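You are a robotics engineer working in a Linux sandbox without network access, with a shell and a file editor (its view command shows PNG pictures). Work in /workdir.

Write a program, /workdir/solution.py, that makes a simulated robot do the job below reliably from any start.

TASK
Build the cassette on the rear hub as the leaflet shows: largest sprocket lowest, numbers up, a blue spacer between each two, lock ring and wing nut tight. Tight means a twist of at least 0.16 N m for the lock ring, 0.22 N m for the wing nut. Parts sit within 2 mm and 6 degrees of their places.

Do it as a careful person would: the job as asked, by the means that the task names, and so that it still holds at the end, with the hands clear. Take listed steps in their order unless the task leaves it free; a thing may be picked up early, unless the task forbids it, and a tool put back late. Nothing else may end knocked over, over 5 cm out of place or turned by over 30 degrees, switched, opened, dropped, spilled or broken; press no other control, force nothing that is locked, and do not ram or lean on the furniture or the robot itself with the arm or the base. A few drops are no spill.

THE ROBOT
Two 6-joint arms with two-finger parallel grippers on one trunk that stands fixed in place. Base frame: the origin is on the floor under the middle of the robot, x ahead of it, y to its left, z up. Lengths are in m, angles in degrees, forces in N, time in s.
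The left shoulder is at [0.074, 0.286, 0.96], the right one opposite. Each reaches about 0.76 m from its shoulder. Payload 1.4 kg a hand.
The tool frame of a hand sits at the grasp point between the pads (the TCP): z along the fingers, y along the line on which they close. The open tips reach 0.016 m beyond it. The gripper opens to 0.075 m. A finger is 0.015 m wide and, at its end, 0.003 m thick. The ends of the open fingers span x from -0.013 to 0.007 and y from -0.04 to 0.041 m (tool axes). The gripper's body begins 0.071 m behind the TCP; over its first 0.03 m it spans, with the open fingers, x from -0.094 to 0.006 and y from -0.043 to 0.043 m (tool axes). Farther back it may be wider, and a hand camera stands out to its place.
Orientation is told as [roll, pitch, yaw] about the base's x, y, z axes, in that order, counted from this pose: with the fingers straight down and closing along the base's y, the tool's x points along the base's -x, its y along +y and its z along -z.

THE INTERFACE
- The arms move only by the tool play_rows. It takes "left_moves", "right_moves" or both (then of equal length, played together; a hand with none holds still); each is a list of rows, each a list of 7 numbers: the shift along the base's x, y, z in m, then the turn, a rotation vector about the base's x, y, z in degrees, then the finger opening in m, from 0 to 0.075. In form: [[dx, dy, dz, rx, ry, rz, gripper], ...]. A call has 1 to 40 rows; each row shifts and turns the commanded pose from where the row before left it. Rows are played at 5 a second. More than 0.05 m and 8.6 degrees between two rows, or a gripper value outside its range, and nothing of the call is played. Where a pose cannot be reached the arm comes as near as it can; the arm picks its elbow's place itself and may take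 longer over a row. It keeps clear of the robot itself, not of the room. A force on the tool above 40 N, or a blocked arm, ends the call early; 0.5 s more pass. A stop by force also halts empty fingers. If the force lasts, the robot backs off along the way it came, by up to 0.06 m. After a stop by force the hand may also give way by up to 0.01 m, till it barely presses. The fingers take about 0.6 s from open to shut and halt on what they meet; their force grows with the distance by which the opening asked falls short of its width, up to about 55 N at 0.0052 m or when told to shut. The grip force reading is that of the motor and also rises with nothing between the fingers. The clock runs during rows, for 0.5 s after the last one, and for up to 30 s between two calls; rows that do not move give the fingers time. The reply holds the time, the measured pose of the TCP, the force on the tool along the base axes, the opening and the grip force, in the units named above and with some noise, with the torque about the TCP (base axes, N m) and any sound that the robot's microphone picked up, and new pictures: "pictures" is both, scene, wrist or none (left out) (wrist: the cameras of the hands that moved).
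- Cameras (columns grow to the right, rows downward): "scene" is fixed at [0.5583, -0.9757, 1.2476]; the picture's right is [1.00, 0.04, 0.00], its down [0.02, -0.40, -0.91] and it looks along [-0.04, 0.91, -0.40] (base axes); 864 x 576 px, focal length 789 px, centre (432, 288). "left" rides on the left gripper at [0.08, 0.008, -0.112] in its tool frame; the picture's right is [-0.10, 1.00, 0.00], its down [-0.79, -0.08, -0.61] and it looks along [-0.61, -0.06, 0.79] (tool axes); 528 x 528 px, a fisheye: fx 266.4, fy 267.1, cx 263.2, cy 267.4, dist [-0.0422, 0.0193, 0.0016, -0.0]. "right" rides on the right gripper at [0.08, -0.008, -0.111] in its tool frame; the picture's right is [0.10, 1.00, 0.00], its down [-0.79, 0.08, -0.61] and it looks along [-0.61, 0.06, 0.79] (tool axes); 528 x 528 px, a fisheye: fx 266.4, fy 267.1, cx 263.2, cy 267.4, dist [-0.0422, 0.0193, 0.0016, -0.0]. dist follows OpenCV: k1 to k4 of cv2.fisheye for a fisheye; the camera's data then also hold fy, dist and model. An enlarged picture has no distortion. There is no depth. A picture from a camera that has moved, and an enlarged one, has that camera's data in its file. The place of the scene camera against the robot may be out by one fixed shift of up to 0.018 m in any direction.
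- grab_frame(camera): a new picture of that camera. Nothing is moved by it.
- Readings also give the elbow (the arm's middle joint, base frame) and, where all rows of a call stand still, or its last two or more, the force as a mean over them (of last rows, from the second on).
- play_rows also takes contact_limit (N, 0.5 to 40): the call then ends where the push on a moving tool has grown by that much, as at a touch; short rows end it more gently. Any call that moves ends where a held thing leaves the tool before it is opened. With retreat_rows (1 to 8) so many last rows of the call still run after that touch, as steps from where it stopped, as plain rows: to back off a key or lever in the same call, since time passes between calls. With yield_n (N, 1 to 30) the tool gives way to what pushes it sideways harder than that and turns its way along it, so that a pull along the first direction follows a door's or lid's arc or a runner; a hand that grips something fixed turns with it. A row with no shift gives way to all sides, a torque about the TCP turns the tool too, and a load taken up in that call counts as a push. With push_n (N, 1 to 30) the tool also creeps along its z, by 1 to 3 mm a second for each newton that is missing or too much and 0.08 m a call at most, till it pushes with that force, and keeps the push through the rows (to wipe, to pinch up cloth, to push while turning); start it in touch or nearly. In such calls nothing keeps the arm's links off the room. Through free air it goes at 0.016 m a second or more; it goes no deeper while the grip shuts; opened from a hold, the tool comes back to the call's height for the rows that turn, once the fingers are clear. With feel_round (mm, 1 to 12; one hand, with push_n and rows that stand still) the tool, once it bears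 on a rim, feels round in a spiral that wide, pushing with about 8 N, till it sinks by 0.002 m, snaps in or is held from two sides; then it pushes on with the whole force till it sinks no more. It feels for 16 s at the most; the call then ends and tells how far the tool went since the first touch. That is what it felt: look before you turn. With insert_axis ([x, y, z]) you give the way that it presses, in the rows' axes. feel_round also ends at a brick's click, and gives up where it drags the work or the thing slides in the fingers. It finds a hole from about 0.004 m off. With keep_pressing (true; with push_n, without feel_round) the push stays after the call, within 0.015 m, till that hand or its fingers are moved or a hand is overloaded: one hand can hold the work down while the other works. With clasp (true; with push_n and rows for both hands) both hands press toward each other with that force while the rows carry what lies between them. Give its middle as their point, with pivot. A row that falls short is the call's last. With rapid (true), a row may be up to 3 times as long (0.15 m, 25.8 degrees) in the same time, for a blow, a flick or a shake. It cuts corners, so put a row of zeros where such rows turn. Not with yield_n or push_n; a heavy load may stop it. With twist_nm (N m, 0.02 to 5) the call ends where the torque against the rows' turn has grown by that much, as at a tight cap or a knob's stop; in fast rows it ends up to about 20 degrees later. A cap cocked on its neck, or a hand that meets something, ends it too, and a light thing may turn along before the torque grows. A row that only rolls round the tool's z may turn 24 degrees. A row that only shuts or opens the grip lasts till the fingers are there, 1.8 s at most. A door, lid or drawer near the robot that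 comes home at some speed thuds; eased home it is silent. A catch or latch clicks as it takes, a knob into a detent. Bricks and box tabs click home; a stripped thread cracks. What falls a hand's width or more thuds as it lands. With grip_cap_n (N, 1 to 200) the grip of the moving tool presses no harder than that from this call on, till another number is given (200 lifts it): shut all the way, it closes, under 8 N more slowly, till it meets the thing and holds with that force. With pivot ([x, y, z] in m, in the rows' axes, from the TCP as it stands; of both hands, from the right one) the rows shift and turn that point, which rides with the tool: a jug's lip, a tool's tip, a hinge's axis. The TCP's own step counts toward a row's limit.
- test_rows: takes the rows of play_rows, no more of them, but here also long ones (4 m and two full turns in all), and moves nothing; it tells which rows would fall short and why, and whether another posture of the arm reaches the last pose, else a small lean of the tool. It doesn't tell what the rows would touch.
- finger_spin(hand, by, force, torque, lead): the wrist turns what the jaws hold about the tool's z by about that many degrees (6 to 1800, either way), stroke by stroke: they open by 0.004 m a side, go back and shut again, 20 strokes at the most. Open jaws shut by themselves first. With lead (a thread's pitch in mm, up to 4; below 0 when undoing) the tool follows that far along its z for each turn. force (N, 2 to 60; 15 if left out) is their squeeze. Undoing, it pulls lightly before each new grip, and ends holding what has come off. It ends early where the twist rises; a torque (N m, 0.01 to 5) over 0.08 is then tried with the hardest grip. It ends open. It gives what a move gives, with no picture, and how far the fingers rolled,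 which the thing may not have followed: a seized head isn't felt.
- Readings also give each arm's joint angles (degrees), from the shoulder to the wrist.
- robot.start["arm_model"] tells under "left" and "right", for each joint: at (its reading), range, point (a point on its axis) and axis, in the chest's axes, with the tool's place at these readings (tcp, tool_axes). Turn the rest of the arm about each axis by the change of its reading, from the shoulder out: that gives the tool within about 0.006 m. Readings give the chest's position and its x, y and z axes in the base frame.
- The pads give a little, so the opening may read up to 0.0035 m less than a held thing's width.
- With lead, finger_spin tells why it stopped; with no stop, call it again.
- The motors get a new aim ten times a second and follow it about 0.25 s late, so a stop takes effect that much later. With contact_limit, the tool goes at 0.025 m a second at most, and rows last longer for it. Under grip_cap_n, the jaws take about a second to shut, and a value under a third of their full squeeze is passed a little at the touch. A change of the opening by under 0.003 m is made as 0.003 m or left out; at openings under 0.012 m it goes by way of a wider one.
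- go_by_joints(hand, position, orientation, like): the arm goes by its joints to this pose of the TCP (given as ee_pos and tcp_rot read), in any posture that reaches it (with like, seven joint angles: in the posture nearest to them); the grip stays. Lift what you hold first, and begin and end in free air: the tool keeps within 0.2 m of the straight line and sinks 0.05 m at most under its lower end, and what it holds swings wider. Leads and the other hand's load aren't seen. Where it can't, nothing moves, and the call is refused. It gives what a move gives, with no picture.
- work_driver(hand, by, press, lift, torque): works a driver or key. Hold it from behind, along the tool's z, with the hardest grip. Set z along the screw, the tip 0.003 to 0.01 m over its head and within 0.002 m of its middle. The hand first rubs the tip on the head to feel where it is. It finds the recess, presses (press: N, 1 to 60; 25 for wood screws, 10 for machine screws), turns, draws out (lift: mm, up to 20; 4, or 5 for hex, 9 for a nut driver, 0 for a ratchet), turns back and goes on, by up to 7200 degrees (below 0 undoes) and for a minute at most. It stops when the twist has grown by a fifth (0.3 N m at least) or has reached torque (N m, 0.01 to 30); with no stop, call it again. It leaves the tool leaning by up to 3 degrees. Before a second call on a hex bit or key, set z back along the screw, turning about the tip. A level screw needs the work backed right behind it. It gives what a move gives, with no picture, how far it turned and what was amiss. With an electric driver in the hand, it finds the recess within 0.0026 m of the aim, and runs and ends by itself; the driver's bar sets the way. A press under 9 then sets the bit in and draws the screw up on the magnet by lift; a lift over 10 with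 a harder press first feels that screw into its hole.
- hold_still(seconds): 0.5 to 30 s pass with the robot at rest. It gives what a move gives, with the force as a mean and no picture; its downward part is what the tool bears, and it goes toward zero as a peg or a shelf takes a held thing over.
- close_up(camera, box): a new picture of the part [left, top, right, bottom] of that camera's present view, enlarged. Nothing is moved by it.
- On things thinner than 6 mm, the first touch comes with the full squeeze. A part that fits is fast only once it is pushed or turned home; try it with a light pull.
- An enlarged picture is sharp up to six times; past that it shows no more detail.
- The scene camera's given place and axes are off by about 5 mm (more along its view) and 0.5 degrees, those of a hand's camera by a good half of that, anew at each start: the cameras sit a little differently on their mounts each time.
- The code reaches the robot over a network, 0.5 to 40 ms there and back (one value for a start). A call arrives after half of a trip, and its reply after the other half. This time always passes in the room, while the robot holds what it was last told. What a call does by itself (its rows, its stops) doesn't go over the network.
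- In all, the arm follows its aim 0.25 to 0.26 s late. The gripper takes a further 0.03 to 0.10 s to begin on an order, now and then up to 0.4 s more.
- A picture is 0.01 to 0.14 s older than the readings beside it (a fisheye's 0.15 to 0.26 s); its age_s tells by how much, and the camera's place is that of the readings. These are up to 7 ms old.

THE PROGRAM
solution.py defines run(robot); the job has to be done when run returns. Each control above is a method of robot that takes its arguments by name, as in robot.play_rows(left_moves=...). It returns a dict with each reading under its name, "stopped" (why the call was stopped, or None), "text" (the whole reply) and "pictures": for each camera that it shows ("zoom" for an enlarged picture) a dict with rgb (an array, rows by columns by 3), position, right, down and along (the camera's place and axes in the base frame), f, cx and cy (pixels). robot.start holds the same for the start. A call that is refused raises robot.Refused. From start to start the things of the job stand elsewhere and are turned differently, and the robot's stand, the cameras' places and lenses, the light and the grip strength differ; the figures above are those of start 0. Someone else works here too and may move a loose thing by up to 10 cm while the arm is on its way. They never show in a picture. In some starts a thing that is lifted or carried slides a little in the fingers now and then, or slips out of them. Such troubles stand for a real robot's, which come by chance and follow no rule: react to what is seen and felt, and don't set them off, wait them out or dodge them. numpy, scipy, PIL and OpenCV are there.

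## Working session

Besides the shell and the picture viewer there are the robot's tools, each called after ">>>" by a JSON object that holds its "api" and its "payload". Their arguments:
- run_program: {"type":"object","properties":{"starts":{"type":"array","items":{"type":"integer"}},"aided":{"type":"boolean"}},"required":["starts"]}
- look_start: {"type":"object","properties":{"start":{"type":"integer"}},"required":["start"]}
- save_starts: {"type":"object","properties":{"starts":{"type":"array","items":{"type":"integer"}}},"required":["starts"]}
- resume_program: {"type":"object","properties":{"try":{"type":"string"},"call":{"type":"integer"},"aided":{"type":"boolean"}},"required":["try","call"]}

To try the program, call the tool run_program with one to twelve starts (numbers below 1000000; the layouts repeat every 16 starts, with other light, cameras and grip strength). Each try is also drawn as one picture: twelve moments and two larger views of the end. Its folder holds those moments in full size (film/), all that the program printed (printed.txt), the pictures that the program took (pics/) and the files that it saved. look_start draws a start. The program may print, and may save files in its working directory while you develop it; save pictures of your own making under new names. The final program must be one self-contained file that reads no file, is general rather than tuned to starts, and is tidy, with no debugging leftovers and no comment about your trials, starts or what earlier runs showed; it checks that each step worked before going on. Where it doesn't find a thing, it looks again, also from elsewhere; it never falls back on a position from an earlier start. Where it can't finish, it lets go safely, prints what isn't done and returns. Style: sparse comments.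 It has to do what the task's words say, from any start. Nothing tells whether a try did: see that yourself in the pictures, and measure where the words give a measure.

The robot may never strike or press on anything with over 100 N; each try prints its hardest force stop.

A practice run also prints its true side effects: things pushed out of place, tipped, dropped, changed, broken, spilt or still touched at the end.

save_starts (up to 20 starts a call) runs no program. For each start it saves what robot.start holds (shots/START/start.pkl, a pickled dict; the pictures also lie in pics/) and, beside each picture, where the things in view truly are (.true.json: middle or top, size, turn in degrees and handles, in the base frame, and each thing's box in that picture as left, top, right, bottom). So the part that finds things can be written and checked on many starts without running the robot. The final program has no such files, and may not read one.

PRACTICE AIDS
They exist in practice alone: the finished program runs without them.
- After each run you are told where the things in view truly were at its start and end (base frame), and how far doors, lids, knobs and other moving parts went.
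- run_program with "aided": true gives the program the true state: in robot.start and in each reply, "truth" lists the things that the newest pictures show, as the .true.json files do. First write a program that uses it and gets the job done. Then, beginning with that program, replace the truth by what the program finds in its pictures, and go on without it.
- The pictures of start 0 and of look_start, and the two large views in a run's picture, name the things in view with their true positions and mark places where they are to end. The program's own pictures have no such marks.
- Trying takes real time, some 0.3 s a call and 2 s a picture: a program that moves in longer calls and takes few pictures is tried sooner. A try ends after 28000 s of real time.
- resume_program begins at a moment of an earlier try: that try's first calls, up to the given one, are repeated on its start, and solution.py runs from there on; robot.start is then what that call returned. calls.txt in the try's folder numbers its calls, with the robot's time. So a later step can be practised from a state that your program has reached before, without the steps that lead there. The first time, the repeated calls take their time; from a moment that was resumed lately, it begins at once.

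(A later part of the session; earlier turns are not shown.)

```bash
cd /workdir && cat src/e_room.py src/f_bench.py
```

```text
# ---------------------------------------------------------------- keeping clear

PLATFORM_FRONT, PLATFORM_TOP = 0.165, 0.89
BOWS = (0, 0), (8, 0), (8, 8), (16, 0), (16, 16), (28, 10), (28, 28), (45, 20), (45, 45)


def arm_balls(base, q, opening, load=np.zeros((0, 3))):
    """Rows of x, y, z and radius that stand for the hand, its load and the arm's links."""
    pose, (_, elbow, bend, wrist) = forward(base, q)
    points = pose @ np.vstack([hand_points(opening), load])
    drum = wrist + 0.06 * np.cross(unit(wrist - bend), heading(q[0] + 90))
    links = np.vstack([np.linspace(elbow, bend, 7), wrist, drum])
    return np.vstack([np.c_[points, np.zeros(len(points))], np.c_[links, np.full(len(links), 0.042)]])


def balls_of(arm):
    return arm_balls(arm.base, arm.joints(arm.pose), arm.width, arm.load)


def gap_between(balls, others):
    return (cdist(balls[:, :3], others[:, :3]) - balls[:, 3:] - others[:, 3]).min(initial=np.inf)


class Room:
    """What an arm must not meet: the table, the robot's platform, upright posts and balls."""

    def __init__(self, table, posts, balls):
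        self.table, self.posts, self.balls = table, np.reshape(posts, (-1, 5)), np.reshape(balls, (-1, 4))

    def gap(self, balls):
        p, r = balls[:, :3], balls[:, 3]
        gap = np.minimum(p[:, 2] - self.table, np.maximum(p[:, 0] - PLATFORM_FRONT, p[:, 2] - PLATFORM_TOP))
        if len(self.posts):
            radius, low, high = self.posts[:, 2:].T
            out = cdist(p[:, :2], self.posts[:, :2]) - radius
            gap = np.minimum(gap, np.maximum(out, np.maximum(low - p[:, 2:], p[:, 2:] - high)).min(1))
        return min((gap - r).min(), gap_between(balls, self.balls) - 0.015)

    def fits(self, arm, pose, opening):
        """Degrees that the joints have to spare at a pose, and the gap left there."""
        q, spare = arm.reach(pose)
        return spare, self.gap(arm_balls(arm.base, q, opening, arm.load)) if spare > 0 else -1.0

    def route(self, arm, goal, margin=0.025):
        """A clear way to the goal, or None."""
        start, goal = arm.target, arm.reachable(goal)
        gaps = [self.gap(arm_balls(arm.base, arm.joints(end), arm.width, arm.load)) for end in (start, goal)]
        for way in ways(arm, start, goal) if gaps[1] >= 0 else ():
            poses = [forward(arm.base, q)[0] for q in way]
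            needs = (min(margin, gaps[0] + 0.15 * norm(pose.p - start.p) - 0.003,
                         gaps[1] + 0.15 * norm(pose.p - goal.p) - 0.003) for pose in poses)
            if all(self.gap(arm_balls(arm.base, q, arm.width, arm.load)) > need for q, need in zip(way, needs)):
                return poses
        return None


def ways(arm, start, goal):
    """Ways by the joints, ever more bowed up and back, and upright at the lower end."""
    for (lift, fold), rise in itertools.product(BOWS, (0, 0.06, 0.12)):
        top = min(start.p[2], goal.p[2]) + rise
        up, down = ([arm.reach(end.shifted(Z * h)) for h in np.arange(0, max(top - end.p[2], 0) + MM, 0.015)]
                    for end in (start, goal))
        if all(spare > 2 for _, spare in up[1:] + down[1:]):
            a, b = up[-1][0], down[-1][0]
            t = np.linspace(0, 1, 3 + int(abs(b - a).max() + 2 * lift) // 4)[1:-1, None]
            bow = (1 - abs(2 * t - 1) ** 3) * [0, -lift - fold / 2, fold, lift - fold / 2, 0, 0]
            across = np.clip(a + t * (b - a) + bow, np.minimum(LOW + arm.offset + 3, b), np.maximum(HIGH + arm.offset - 3, b))
            yield [q for q, _ in up[1:]] + list(across) + [q for q, _ in down[::-1]]


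def lookouts(arm, point, distances, elevations, turns, dips, rolls=(0,)):
    """Poses from which the camera sees a point; dip is how far off the fingers' direction."""
    bearing = azimuth(point - arm.base)
    for distance, elevation, turn, dip, roll in itertools.product(distances, elevations, turns, dips, rolls):
        ray = heading(bearing + turn) * cos(elevation) - Z * sin(elevation)
        R = rot(ray * roll) @ attitude(bearing + turn, 90 - elevation - dip)
        yield Pose(point - distance * ray - R @ arm.mount.p, R)


# ---------------------------------------------------------------- the bench and what is on it

TABLE, STANDS = 0.74, 0.021
CELL, GOOD = 0.25, 0.5
CELLS = [np.array([x, y, TABLE + STANDS]) for y in (0.42, 0.17, -0.08, -0.33) for x in (0.31, 0.56)]


def post_round(points):
    middle = points.mean(0)
    return np.array([*middle[:2], np.hypot(*(points - middle)[:, :2].T).max(), points[:, 2].min(), points[:, 2].max()])


class Bench:
    """post: the pose, by its readings, from which the left hand's camera watches the hub.

    give: how much slimmer than their parts the stands are taken to be.
    """

    def __init__(self, robot):
        self.arms = {name: Arm(robot, name) for name in HANDS}
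        self.parts, self.built, self.stands, self.loose = all_parts(), [], [], []
        self.hub = self.post = self.hub_by_readings = None
        self.sites, self.give = {}, 0.0

    @property
    def table(self):
        return TABLE if self.hub is None else self.hub.p[2] - HUB_HEIGHT

    @property
    def to_do(self):
        return self.parts[len(self.built):]

    def stack(self):
        """The hub with what is on it."""
        bodies = [Placed(body, part.place) for part in self.built[-4:] for body in part.shape.bodies]
        lowest = [Placed(part.shape.bodies[0], part.place) for part in self.built[:-4][:1]]
        return Shape([*AXLE, *FREEHUB, *bodies, *([] if lowest else FLANGE)], BARREL + lowest)

    def room(self, arm, without=None, alone=False):
        """What is in an arm's way; a part that it is to take is not, nor what that lies on."""
        balls = np.zeros((0, 4)) if alone else balls_of(self.arms[OTHER[arm.name]])
        if self.hub is None:
            return Room(TABLE + HUB_HEIGHT + AXLE_TOP + 0.01, [], balls)
        posts = self.stands + [post_round(part.pose @ part.hull) for part in self.to_do if part.pose is not None]
        if without is not None:
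            at, reach = (without.pose @ without.middle)[:2], without.radius * without.disturbed
            posts = [post for post in posts if norm(post[:2] - at) > post[2] + reach]
        posts = [post - [0, 0, min(self.give, 0.7 * post[2]), 0, 0] for post in posts]
        posts += [post_round(self.hub @ part.place @ part.hull) for part in self.built] + [*map(post_round, self.loose)]
        posts += [np.r_[(self.hub @ np.r_[post[:2], 0])[:2], post[2], post[3:] + self.hub.p[2]] for post in HUB_POSTS]
        return Room(self.table, posts, balls)

    def go(self, arm, goal):
        """Moves through free air; the other arm makes way if it has to."""
        for _ in range(2):
            arm.rest_aim()
            way = self.room(arm).route(arm, goal)
            if way is None:
                self.park(self.arms[OTHER[arm.name]])
                way = self.room(arm).route(arm, goal) or self.room(arm).route(arm, goal, 0.008)
            if way is None:
                raise Failed(f"the {arm.name} arm has no clear way")
            arm.follow(way)
            if not arm.strayed(0.02, 5):
                return
            log('STRAYED go', step(arm.read, arm.aim) * [1000, 1000, 1000, 1, 1, 1], arm.text[:300])

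    def make_room(self, arm, poses):
        """Sends the other arm away if it stands near any of these poses."""
        other = self.arms[OTHER[arm.name]]
        if any(gap_between(arm_balls(arm.base, arm.joints(pose), OPEN, arm.load), balls_of(other)) < 0.05 for pose in poses):
            self.park(other)

    def park(self, arm):
        bearing = 35 * SIDE[arm.name]
        goal = Pose(arm.base + 0.28 * heading(bearing) + 0.08 * Z, attitude(bearing, 15))
        arm.rest_aim()
        way = self.room(arm).route(arm, goal) or self.room(arm).route(arm, goal, 0.005)
        if way is None:
            raise Failed(f"the {arm.name} arm cannot make way")
        arm.follow(way)

    def look_down_on(self, point, again=0):
        arm = min(self.arms.values(), key=lambda arm: norm(point - arm.base))
        room = self.room(arm, alone=True)
        for pose in lookouts(arm, point, [0.38], range(70 - 10 * again, 30, -5), [(0, 25, -25)[again % 3]], [12]):
            spare, gap = room.fits(arm, pose, OPEN)
            if spare > 6 and gap > 0.025:
                self.go(arm, pose)
                return arm
        return None

    def taken(self, part, pose):
        """Whether another part is known to lie there; one that has fallen may lie on another."""
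        return any(norm((other.pose @ other.middle - pose @ part.middle)[:2]) <
                   (part.radius * (other.name == part.name) if part.disturbed else other.radius + part.radius / 2 + 5 * MM)
                   for other in self.to_do if other.pose is not None)

    def scan(self, cell, wanted, again):
        """Looks over a cell for the wanted parts; gives the places where the hub may stand."""
        arm = self.look_down_on(cell, again)
        if arm is None:
            return []
        if arm.mount_score < 0.6:
            arm.calibrate()
        kinds, spots, feet, seen = [part.name for part in self.parts], [], [], []
        for dx, dy in itertools.product((-CELL / 4, CELL / 4), repeat=2):
            point = np.array([cell[0] + dx, cell[1] + dy, self.table])
            view = overhead(arm.close_up(point + 0.02 * Z + 0.125 * RING, 0), point + 0.015 * Z, 0.15)
            if self.built and self.post is None:
                guard = self.built[0]
                feet += [(0.03 * (1 - match), guesses[0].shifted(-guard.seat * Z))
                         for match, guesses in guard.spots(view, point + (HUB_HEIGHT + guard.seat) * Z, 1)]
            feet += green_feet(view, point + 0.015 * Z)
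            for part in {part.name: part for part in wanted}.values():
                stand = min(part.stand, 0.013) if part.disturbed else part.stand
                spots += [(*spot, part) for spot in part.spots(view, point + stand * Z, kinds.count(part.name))]
        missed, read, pose = [], arm.read, arm.pose
        for _, guesses, kind in sorted(spots, key=lambda spot: -spot[0]):
            part, at = next((p for p in wanted if p.name == kind.name and p.pose is None), None), guesses[0] @ kind.middle
            if part is None or self.taken(part, guesses[0]) or any(k is kind and norm(p - at) < 0.015 for k, p in missed):
                continue
            view = arm.close_up(at, part.shape.radius + 0.018)
            fit = part.find([view], guesses, 0.018, 12 if part.disturbed else 3, [arm.blind()])
            if fit.score > GOOD and part.stands_out(view, fit.pose):
                part.pose = fit.pose
                seen.append((part, arm.pose.inv @ fit.pose))
            else:
                missed.append((kind, at))
        for part, held in seen:
            if part.height < 5 * MM and part.pose.tilt < 6 and not part.disturbed:
                arm.learn_tilt(arm.pose @ held, 0.04 / part.radius)
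        for part, held in seen:
            part.pose = arm.pose @ held
        return [(misfit, arm.corrected(read) @ pose.inv @ foot) for misfit, foot in feet]

    def survey(self, parts, near=None):
        """Looks for these parts, and for the hub if it is lost, going over the bench up to three times."""
        for again in range(3):
            feet = []
            for part in parts:
                part.disturbed |= again == 2 and part.pose is None
            for cell in CELLS if near is None else sorted(CELLS, key=lambda cell: norm(cell - near)):
                wanted = [part for part in parts if part.pose is None]
                if wanted or self.post is None and not any(misfit < 0.012 for misfit, _ in feet):
                    feet += self.scan(cell, wanted, again)
            for _, guess in sorted(feet, key=lambda foot: foot[0])[:4]:
                if self.post is None:
                    self.find_hub(guess)
            if self.post is not None and all(part.pose is not None for part in parts):
                break
        self.line_up()
        if self.post is None or parts and parts[0].pose is None:
            raise Stuck("cannot find the " + ("hub" if self.post is None else parts[0].name))

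    def line_up(self):
        """The sprockets lie in line with their rails; the 16-tooth one, which repeats in no turn, tells how."""
        railed = [part for part in self.to_do if isinstance(part, Sprocket) and part.railed and part.pose is not None]
        for part in railed:
            part.pose = part.nearest(part.pose, railed[-1].pose)

    def choose_post(self, point):
        """A pose from which the left camera sees all of a hub whose top is at this point."""
        eye = self.arms["left"]
        room = self.room(eye, alone=True)
        for pose in lookouts(eye, point - 0.04 * Z, (0.3, 0.34, 0.38), (45, 40, 35), (-20, 0, 25), [12]):
            spare, gap = room.fits(eye, pose, OPEN)
            if spare > 6 and gap > 0.015:
                return pose
        return None

    def hub_views(self, hub):
        eye = self.arms["left"]
        return [eye.close_up(hub @ np.array([[0, 0, AXLE_TOP], [0, 0, -0.045]]), 0.03),
                eye.close_up(hub @ (0.08 * RING + FOOT.high * Z), 0.01)]

    def foot(self):
        return Shape([FOOT], self.stack().solids)

    def find_hub(self, guess):
        eye, post = self.arms["left"], self.choose_post(guess.p)
        if post is None:
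            return
        if eye.opening < 0.06:
            eye.grip(OPEN)
        self.go(eye, post)
        views, blind, first = self.hub_views(guess), [eye.blind()], self.hub is None
        turns = [guess.yaw + quarter + turn for quarter in (0, 90) for turn in range(-9, 10, 3)]
        turns = turns if first else [self.hub.yaw + turn for turn in range(-45, 46, 3)]
        foot = locate(views[1:], self.foot(), [flat(guess.p, turn) for turn in turns], 0.03, (1, 1, 3), blind, tries=5).pose
        whole = Shape([*self.stack().bodies, *LOWER], self.stack().solids[len(self.stack().bodies):])
        fits = [locate(views, whole, [foot @ flat(0 * Z, a)], 0.008, (3, 3, 2), blind) for a in (0, 180)[:1 + first]]
        fit = max(fits, key=lambda fit: fit.score + 2 * agreement(views[0], RIBS, fit.pose, blind))
        log('HUB', '%.2f' % fit.score, brief(fit.pose))
        if fit.score > (0.4 if first else 0.3) and fit.pose.tilt < 10:
            self.post, self.hub_by_readings = eye.aim, eye.read @ eye.pose.inv @ fit.pose
            self.hub, self.sites = eye.learn_tilt(fit.pose, 0.3), {}

    def watch(self):
        """Brings the left camera to its post; gives the hub's pose from there."""
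        eye = self.arms["left"]
        if eye.opening < 0.06:
            eye.grip(OPEN)
        if norm(eye.aim.p - self.post.p) > MM:
            self.go(eye, eye.corrected(self.post))
        eye.rest()
        return eye.pose @ eye.read.inv @ self.hub_by_readings

    def check_hub(self):
        """Finds the hub anew if it no longer stands where it stood."""
        if self.post is not None:
            hub, eye = self.watch(), self.arms["left"]
            view = eye.close_up(hub @ (0.08 * RING + FOOT.high * Z), 0.01)
            fit = locate([view], self.foot(), [hub], 6 * MM, (0.1, 0.1, 2), [eye.blind()], rise=0.002 * MM)
            log('FOOT', '%.2f' % fit.score, brief(hub.inv @ fit.pose))
            if fit.score > 0.4 and norm(fit.pose.p - hub.p) < 4 * MM and abs((hub.inv @ fit.pose).yaw) < 1.5:
                return
        self.post = None
        self.find_hub(self.hub)
        if self.post is None:
            self.survey([], self.hub.p)
```

```bash
cd /workdir && cat src/g_hold.py src/h_job.py
```

```text
# ---------------------------------------------------------------- ways to hold a part

TIP_WIDTH, PAD = 11.8 * MM, np.array([0.5, 0, 11.5]) * MM


class Hold:
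    """tool: the tool's pose in the part's frame. width: of what lies between the pads.

    under: how far the fingers reach below the part.
    """

    def __init__(self, tool, width, force=25, clear=7 * MM, under=None):
        self.tool, self.width, self.force, self.opening = tool, width, force, min(OPEN, width + 2 * clear)
        self.under, self.by_faces = under or -(tool @ CORNER)[2], under is not None


def leaning(turn, lean, at, depth):
    """A tool pose with a level closing line, whose pads pass through a point and reach so deep under it."""
    slope = max(sin(lean) / cos(lean), 1e-3)
    back = depth * slope
    front = min(depth / slope, TIP_WIDTH / cos(lean) - back)
    R = attitude(turn, lean)
    return Pose(at - heading(turn) * (front - back) / 2 - depth * Z - R @ CORNER, R)


def is_wide(part):
    return part.radius > OPEN / 2


def cross_hold(part, turn, lean, dip=0.0):
    """Across the part, from above; dip is how far the fingertips may reach below it."""
    width, R = 2 * part.radius, attitude(turn, lean)
    if part.name == "sleeve":
        return Hold(Pose(19 * MM * Z - R @ PAD, R), width)
    if part.name == "wing nut":
        height, width = (18.5 * MM, 2 * part.shape.radius) if turn % 180 else (9 * MM, width)
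        return Hold(Pose(height * Z - R @ PAD, R), width, 200)
    if part.name == "lock ring":
        return Hold(leaning(turn, lean, 6 * MM * Z, 3.5 * MM), width - 1.5 * MM)
    return Hold(leaning(turn, lean, MM * Z, MM + dip), width * (cos(10) if isinstance(part, Sprocket) else 1))


def bore_hold(part, side, lean, dip):
    """With the right-hand finger in the bore and the other one at the rim."""
    inner, outer = (16.2 * MM, part.radius * cos(10)) if isinstance(part, Sprocket) else (17.6 * MM, part.radius)
    return Hold(leaning(side - 90, lean, heading(side) * (inner + outer) / 2 + MM * Z, MM + dip), outer - inner, 25, 5 * MM)


def face_hold(part, turn):
    """By the two faces, from the side."""
    depth = min(0.022, part.radius - 0.025)
    at = Z * part.height / 2 - heading(turn) * (part.radius - depth + CORNER[2])
    return Hold(Pose(at, attitude(turn, 90, 90)), part.height, 200, 5.5 * MM, 12 * MM)


def laid_low(part, pose, hold):
    """The hold for a sleeve that lies on its side: both fingertips down at the bench."""
    tool, axis = pose @ hold.tool, pose.R[:, 2]
    tool = tool.turned(axis * wrap(atan(-tool.R[2, 1], np.cross(axis, tool.R[:, 1])[2]), 180), pose.p)
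    gap = (tool @ (np.array(TIP) * MM))[:, 2].min() - (pose @ part.hull)[:, 2].min() - 2.5 * MM
    return Hold(pose.inv @ tool @ Pose(Z * gap / max(-tool.R[2, 2], 0.5)), hold.width, hold.force, 9 * MM)


def wing_hold(side, down, lean):
    """Across the two long edges of one wing; down is the side of the wings that faces the bench."""
    along = np.array([side * sin(33), 0, cos(33)])
    x, z = -sin(lean) * along - cos(lean) * down, sin(lean) * down - cos(lean) * along
    R, beyond = np.c_[x, np.cross(z, x), z], (6 * MM - TIP_WIDTH / 2 * cos(lean)) / sin(lean)
    return Hold(Pose(np.array([side * 14.5, 0, 10.3]) * MM - R @ (CORNER - beyond * Z), R), 12.6 * MM, 40)


def end_hold(part, side, down, lean):
    """Across the two ends of a nut's body."""
    z = rot(Z * (lean - 90)) @ down
    R = np.c_[np.cross(side * Z, z), side * Z, z]
    return Hold(Pose(part.height / 2 * Z - R @ (14.5 * MM * Z), R), part.height + MM, 25, 8 * MM)


def is_lying(part, pose):
    return isinstance(part, Tall) and pose.tilt > 60


def holds_for_shifting(part, pose, lean, dip):
    """Also those in which the part cannot go on the hub."""
    holds = holds_from_above(part, pose, lean, dip)
    if is_lying(part, pose) and part.period:
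        return holds + [end_hold(part, side, -np.sign(pose.R[2, 1]) * Y, 90 + way * (lean - 64))
                        for side in (1, -1) for way in (1, -1)]
    return holds + (holds_from_above(part, pose, -lean, dip) if isinstance(part, Tall) else [])


def holds_from_above(part, pose, lean, dip):
    if is_lying(part, pose) and part.period:
        raised = [side for side in (1, -1) if side * pose.R[2, 0] > -0.12 and lean > 70]
        return [wing_hold(side, -np.sign(pose.R[2, 1]) * Y, lean) for side in raised]
    if is_lying(part, pose):
        return [laid_low(part, pose, cross_hold(part, turn, lean)) for turn in (90, 270)]
    if not isinstance(part, Sprocket):
        turns = (90, 270) if part.period == 180 else range(0, 360, 10)
        return [bore_hold(part, turn, lean, dip) if is_wide(part) else cross_hold(part, turn, lean, dip) for turn in turns]
    sides = [side for side in range(0, 360, 20) if not part.railed or abs(abs(wrap(side, 180)) - 43) > 10]
    if is_wide(part):
        return [bore_hold(part, side, lean, dip) for side in sides if side % SPLINE == 0]
    return [cross_hold(part, side - 90, lean, dip) for side in sides]


def strain(arm, pose):
    q, spare = arm.reach(pose)
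    return max(0, 18 - spare) * 2 + 0.15 * abs(q[4]) + 0.04 * abs(q[5]) if spare > 5 else np.inf


def easiest(arm, room, choices, dislike=lambda poses: 0):
    """Of (poses, opening, label), the clear one that strains the arm least: (strain, label)."""
    rated = [(max(strain(arm, pose) for pose in choice[0]) + dislike(choice[0]), choice) for choice in choices]
    for cost, (poses, opening, label) in sorted(rated, key=lambda r: r[0]):
        if cost < np.inf and all(room.fits(arm, pose, opening)[1] > 2 * MM for pose in poses):
            return cost, label
    return np.inf, None


# ---------------------------------------------------------------- fetching a part

ABOVE = 0.045


class Carrier(Bench):
    """The arms disagree by millimetres, so each keeps its own pose of the hub: its site."""

    def __init__(self, robot):
        super().__init__(robot)
        self.arm = self.part = self.hold = self.held = self.source = self.last_seen = None
        self.yaw, self.slant, self.clearings, self.tried = 0.0, 0.0, [], []

    @property
    def site(self):
        return self.sites.get(self.arm.name, self.hub)

    def floor(self, radius):
        """The height of the topmost fitted part that reaches beyond a radius."""
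        return max((p.seat + p.height for p in self.built if p.radius > radius), default=-1.0)

    def at_hub(self, pose):
        return norm(pose.p[:2] - self.hub.p[:2]) < 0.03

    def dip(self):
        """How far the fingertips are to reach below the part."""
        part = self.part
        dip = 0.0 if part.height > 5 * MM else 4.5 * MM if is_wide(part) else 1.8 * MM if -8 * MM < part.seat < 0 else 3 * MM
        room = part.pose.p[2] - self.hub.p[2] - self.floor(part.radius) - 2.5 * MM
        return np.clip(room, 0, dip) if self.at_hub(part.pose) else dip

    def dislike(self, arm, poses):
        """Counts against a grasp each one that failed with the fingers in the same places, or the hand turned the same way."""
        tool, cost = poses[0], 0
        for other, before in self.tried:
            cost += 25 * (abs(tool.R[:, 1] @ before.R[:, 1]) > cos(35) and norm((tool @ PAD - before @ PAD)[:2]) < 0.02)
            cost += 40 * (arm is other and norm(step(tool, before)[3:]) < 11)
        return cost

    def best_grasp(self, pose, onward, holds=holds_from_above):
        """The easiest way to take the part at a pose and go on with it: (arm, pose, hold, how), or None."""
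        part, dip, best = self.part, self.dip(), (np.inf, None)
        leans = range(64, 93, 4) if pose.tilt > 60 else range(28 if is_wide(part) or part.period == 180 else 16, 77, 4)
        for lean, arm in itertools.product(leans, self.arms.values()):
            if lean < best[0]:
                room = self.room(arm, part, alone=True)
                if not self.at_hub(pose):
                    room.table = (pose @ part.hull)[:, 2].min() - dip - 3 * MM
                grasps = [([way @ hold.tool, (way @ hold.tool).shifted(ABOVE * Z)], hold.opening, (way, hold))
                          for way in part.either_way_up(pose) for hold in holds(part, way, lean, dip)]
                cost, grasp = easiest(arm, room, grasps, functools.partial(self.dislike, arm))
                if grasp:
                    more, how = onward(arm, *grasp)
                    best = min(best, (lean + max(cost, more), (arm, *grasp, how)), key=lambda b: b[0])
        return best[1]

    def onto_hub(self, arm, _, hold):
        """The strain of holding the part over the hub, and its turn and slant there."""
        part = self.part
        turns = np.arange(0, 360, SPLINE if isinstance(part, Sprocket) else 10)
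        for slant in (0,) if part.mouth or hold.by_faces else range(0, 25, 6):
            tool = Pose(R=rot(-slant * hold.tool.R[:, 1])) @ hold.tool
            choices = [([self.hub @ flat(z * Z, yaw) @ tool for z in (ABOVE, part.mouth + 6 * MM)], hold.opening, yaw)
                       for yaw in turns]
            cost, yaw = easiest(arm, Room(self.table, [], []), choices)
            if cost < np.inf:
                return cost + slant + (25 if slant and not is_wide(part) else 0), (yaw, slant)
        return np.inf, None

    def plan(self):
        """Chooses arm and hold for bringing the part to the hub; tells whether there are any."""
        grasp = self.best_grasp(self.part.pose, self.onto_hub)
        if grasp:
            self.arm, self.part.pose, self.hold, (self.yaw, self.slant) = grasp
        return grasp is not None

    def free_places(self):
        """Where parts have stood, and a few clear places between the arms."""
        posts, places = self.room(self.arms["left"], alone=True).posts, [at[:2] for at in self.clearings]
        for y, x in itertools.product((0, 0.03, -0.03, 0.06, -0.06, 0.09, 0.12), np.arange(0.26, 0.45, 0.03)):
            if (cdist([(x, y)], posts[:, :2]) - posts[:, 2]).min() > 0.035 and all(norm(at - (x, y)) > 0.05 for at in places):
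                places.append(np.array([x, y]))
        return places[:5]

    def move_within_reach(self):
        """Puts the part down again, turned or elsewhere, so that an arm can bring it to the hub; tells if it could."""
        part = self.part
        if self.best_grasp(part.pose, lambda *_: (0, None), holds_for_shifting) is None:
            return False
        middle = (part.pose @ part.middle)[:2]
        places = self.free_places() + [middle] if part.disturbed else [middle] + self.free_places()
        for place, turn in itertools.product(places, (0, 50, -50, 100, -100, 150, -150)):
            move = flat(np.r_[place, 0], turn) @ Pose(np.r_[-middle, 0])

            def onward(arm, pose, hold):
                tool = move @ pose @ hold.tool
                return easiest(arm, self.room(arm, part, alone=True), [([tool, tool.shifted(ABOVE * Z)], hold.opening, 0)])

            grasp = (self.best_grasp(move @ part.pose, self.onto_hub)
                     and self.best_grasp(part.pose, onward, holds_for_shifting))
            if grasp:
                self.arm, part.pose, self.hold, _ = grasp
                self.pick()
                self.put_down(move @ self.source)
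                return True
        return False

    def find_again(self):
        """Finds the part from above the place where it was seen."""
        arm, part = self.arm, self.part
        view, fits = arm.close_up(part.pose @ part.hull, 0.035), []
        guesses = part.turned(part.pose, 35 if is_lying(part, part.pose) else 15)
        for radius, tilt in ((0.016, 3), (0.035, 10)):
            if not any(part.stands_out(view, fit.pose) for fit in fits):
                fit = part.find([view], guesses, radius, tilt, [arm.blind()])
                fits += [fit] if fit.score > GOOD and part.has_colour(view, fit.pose) else []
        if fits:
            found = max(fits, key=lambda fit: fit.score).pose
            twins = [p for p in self.to_do if p.name == part.name and p.pose is not None]
            min(twins, key=lambda p: norm(p.pose.p - found.p)).pose = part.pose
            part.pose = part.nearest(found, part.pose)
            return
        if not part.disturbed:  # its board may have been moved
            for other in self.to_do:
                other.pose = other.pose if other is part else None
        self.lose_sight()
        raise Failed(f"the {part.name} is not where it was")

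    def lose_sight(self):
        part = self.part
        self.last_seen, part.pose, part.disturbed = part.pose.p, None, True

    def look_closely(self):
        """Finds the part between the fingers; gives the tool's pose for taking it."""
        arm, part = self.arm, self.part
        fit = part.refit(arm.close_up(part.pose @ part.hull, 8 * MM), [arm.blind()])
        log('close', '%.2f' % fit.score, brief(part.pose.inv @ fit.pose))
        if fit.score < GOOD:
            raise Failed(f"the {part.name} has moved")
        part.pose = fit.pose
        return self.grasp()

    def grasp(self):
        part = self.part
        if is_lying(part, part.pose) and not part.period:
            self.hold = laid_low(part, part.pose, self.hold)
        elif is_lying(part, part.pose) and (self.hold.tool @ PAD)[0] * part.pose.R[2, 0] < -2.5 * MM:
            raise Failed(f"that side of the {part.name} rests on the bench")
        return part.pose @ self.hold.tool

    def close_in(self):
        """Brings the open fingers down round the part, as deep as the hold asks or what it lies on allows."""
        arm, part, hover = self.arm, self.part, self.dip() + 4 * MM
        play = (self.hold.opening - self.hold.width) / 2
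        arm.glide(self.grasp().shifted((hover + 0.01) * Z))
        tool = self.look_closely()
        for attempt in range(4):
            for _ in range(3):
                arm.settle(tool.shifted(hover * Z), min(1.3 * MM, play / 3), 2 * MM)
                tool = self.look_closely()
                if norm((tool.p - arm.pose.p)[:2]) < 1.8 * MM and abs((tool.inv @ arm.pose.p)[1]) < 0.4 * play:
                    break
            free = arm.sink(arm.pose.p[2] - tool.p[2])
            log('  sank', free, step(tool, arm.pose) * [1e3, 1e3, 1e3, 1, 1, 1])
            if not free and arm.pose.p[2] - tool.p[2] > hover:
                break
            fit = part.refit(arm.close_up(part.pose @ part.hull, 8 * MM), [arm.blind()])
            miss = (fit.pose @ self.hold.tool).inv @ arm.pose @ PAD - PAD
            log('  down', '%.2f' % fit.score, miss * 1000)
            beside = fit.score > 0.4 and abs(miss[1]) < play - 0.4 * MM
            if beside and (max(abs(miss[0]), -miss[2]) < (2.7 + attempt) * MM or attempt == 2):
                part.pose = fit.pose
                return
            arm.glide(tool.shifted((hover + 4 * MM) * Z))
            tool = self.look_closely()
        raise Failed(f"something keeps the fingers from the {part.name}")

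    def approach(self, tool):
        """Goes to a place above a pose, with the way down to it clear of the other arm."""
        self.make_room(self.arm, [tool])
        self.go(self.arm, tool.shifted(ABOVE * Z))

    def pick(self):
        arm, part = self.arm, self.part
        arm.grip(self.hold.opening)
        self.tried.append((arm, part.pose @ self.hold.tool))
        self.approach(part.pose @ self.hold.tool)
        self.tried.pop()
        self.find_again()
        on_stand = part.height < 5 * MM and not part.disturbed
        if on_stand and part.pose.tilt < 6:
            part.pose = arm.learn_tilt(part.pose, 0.04 / part.radius)
        self.tried.append((arm, self.grasp()))
        self.close_in()
        if isinstance(part, Tall):
            arm.grip(0, 6)
        arm.grip(0, self.hold.force)
        self.source, self.held = part.pose, arm.pose.inv @ part.pose
        log('  w %.1f of %.1f' % (arm.width * 1000, self.hold.width * 1000))
        if abs(arm.width + 1.5 * MM - self.hold.width) > 3.5 * MM:
            raise Failed(f"the fingers missed the {part.name}")
        if on_stand:
            self.stands.append(np.array([*part.pose.p[:2], part.radius, 0, part.pose.p[2]]))
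        elif not part.disturbed:
            self.clearings.append(part.pose @ part.middle)
        self.lose_sight()
        arm.load = self.held @ part.hull
        arm.glide((self.source @ self.hold.tool).shifted(ABOVE * Z), 0.3)
        self.see_held(arm.close_up(arm.pose @ arm.load, 8 * MM), [])

    def put_down(self, pose):
        """Sets the held part down at a pose."""
        arm, part, tool = self.arm, self.part, pose @ self.held.inv
        self.approach(tool)
        arm.settle(tool.shifted(9 * MM * Z), 1.0 * MM, 2 * MM)
        arm.sink(arm.pose.p[2] - tool.p[2] + 9 * MM)
        part.pose, self.tried = arm.pose @ self.held, []
        arm.release(self.hold.opening)
        arm.glide(tool.shifted(ABOVE * Z))

    def see_held(self, view, others):
        """Finds how the part sits in the fingers."""
        arm, part = self.arm, self.part
        guess, slack, others = arm.pose @ self.held, (4, 4, 2 if part.period else 0.01), [arm.blind(), *others]
        fit = locate([view], part.shape, [guess], 4 * MM, slack, others)
        if fit.score < 0.6:
            swung = [guess.turned(a * arm.pose.R[:, 1], arm.pose @ PAD) for a in range(-15, 16, 3)]
            fit = max(fit, locate([view], part.shape, swung, 6 * MM, slack, others, tries=8), key=lambda fit: fit.score)
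        log('  held', '%.2f' % fit.score, brief(guess.inv @ fit.pose), 'w %.1f' % (arm.width * 1000), 'corner', (fit.pose.inv @ arm.pose @ CORNER) * 1000)
        if fit.score < 0.4:
            raise Failed(f"the {part.name} is not in the fingers")
        self.held = arm.pose.inv @ fit.pose

    def tool_for(self, pose):
        """The tool's pose that brings the held part to a pose in the hub's frame."""
        return self.site @ pose @ self.held.inv

    def see_site(self, view, radius, pose):
        """Finds the hub with the working hand's camera, past the part at this pose."""
        arm, slack = self.arm, 2 if radius > 8 * MM else 0.5
        fit = locate([view], self.stack(), [self.site], radius, [slack] * 3, [arm.blind(), (self.part.shape, pose)], tries=5)
        log('  site', '%.2f' % fit.score, brief(self.site.inv @ fit.pose))
        if fit.score < 0.3:
            raise Failed("the hub is not where it was")
        self.sites[arm.name] = arm.learn_tilt(fit.pose, 0.6) if slack > 1 and fit.score > 0.6 else fit.pose

    def sight(self, radius=5 * MM):
        """The held part's pose in the hub's frame."""
        arm = self.arm
        arm.rest()
        view = arm.close_up(np.vstack([arm.pose @ arm.load, self.site @ HEAD]), radius)
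        self.see_held(view, [(self.stack(), self.site)])
        self.see_site(view, radius, arm.pose @ self.held)
        log('    at', brief(self.site.inv @ arm.pose @ self.held), arm.force)
        return self.site.inv @ arm.pose @ self.held

    def at(self, height):
        pose = flat(height * Z, self.yaw)
        return pose @ Pose(R=rot(-self.slant * self.hold.tool.R[:, 1])) if self.slant else pose

    def bring(self):
        self.approach(self.tool_for(self.at(0)))
        self.sight(0.012 if self.arm.name in self.sites else 0.03)
```

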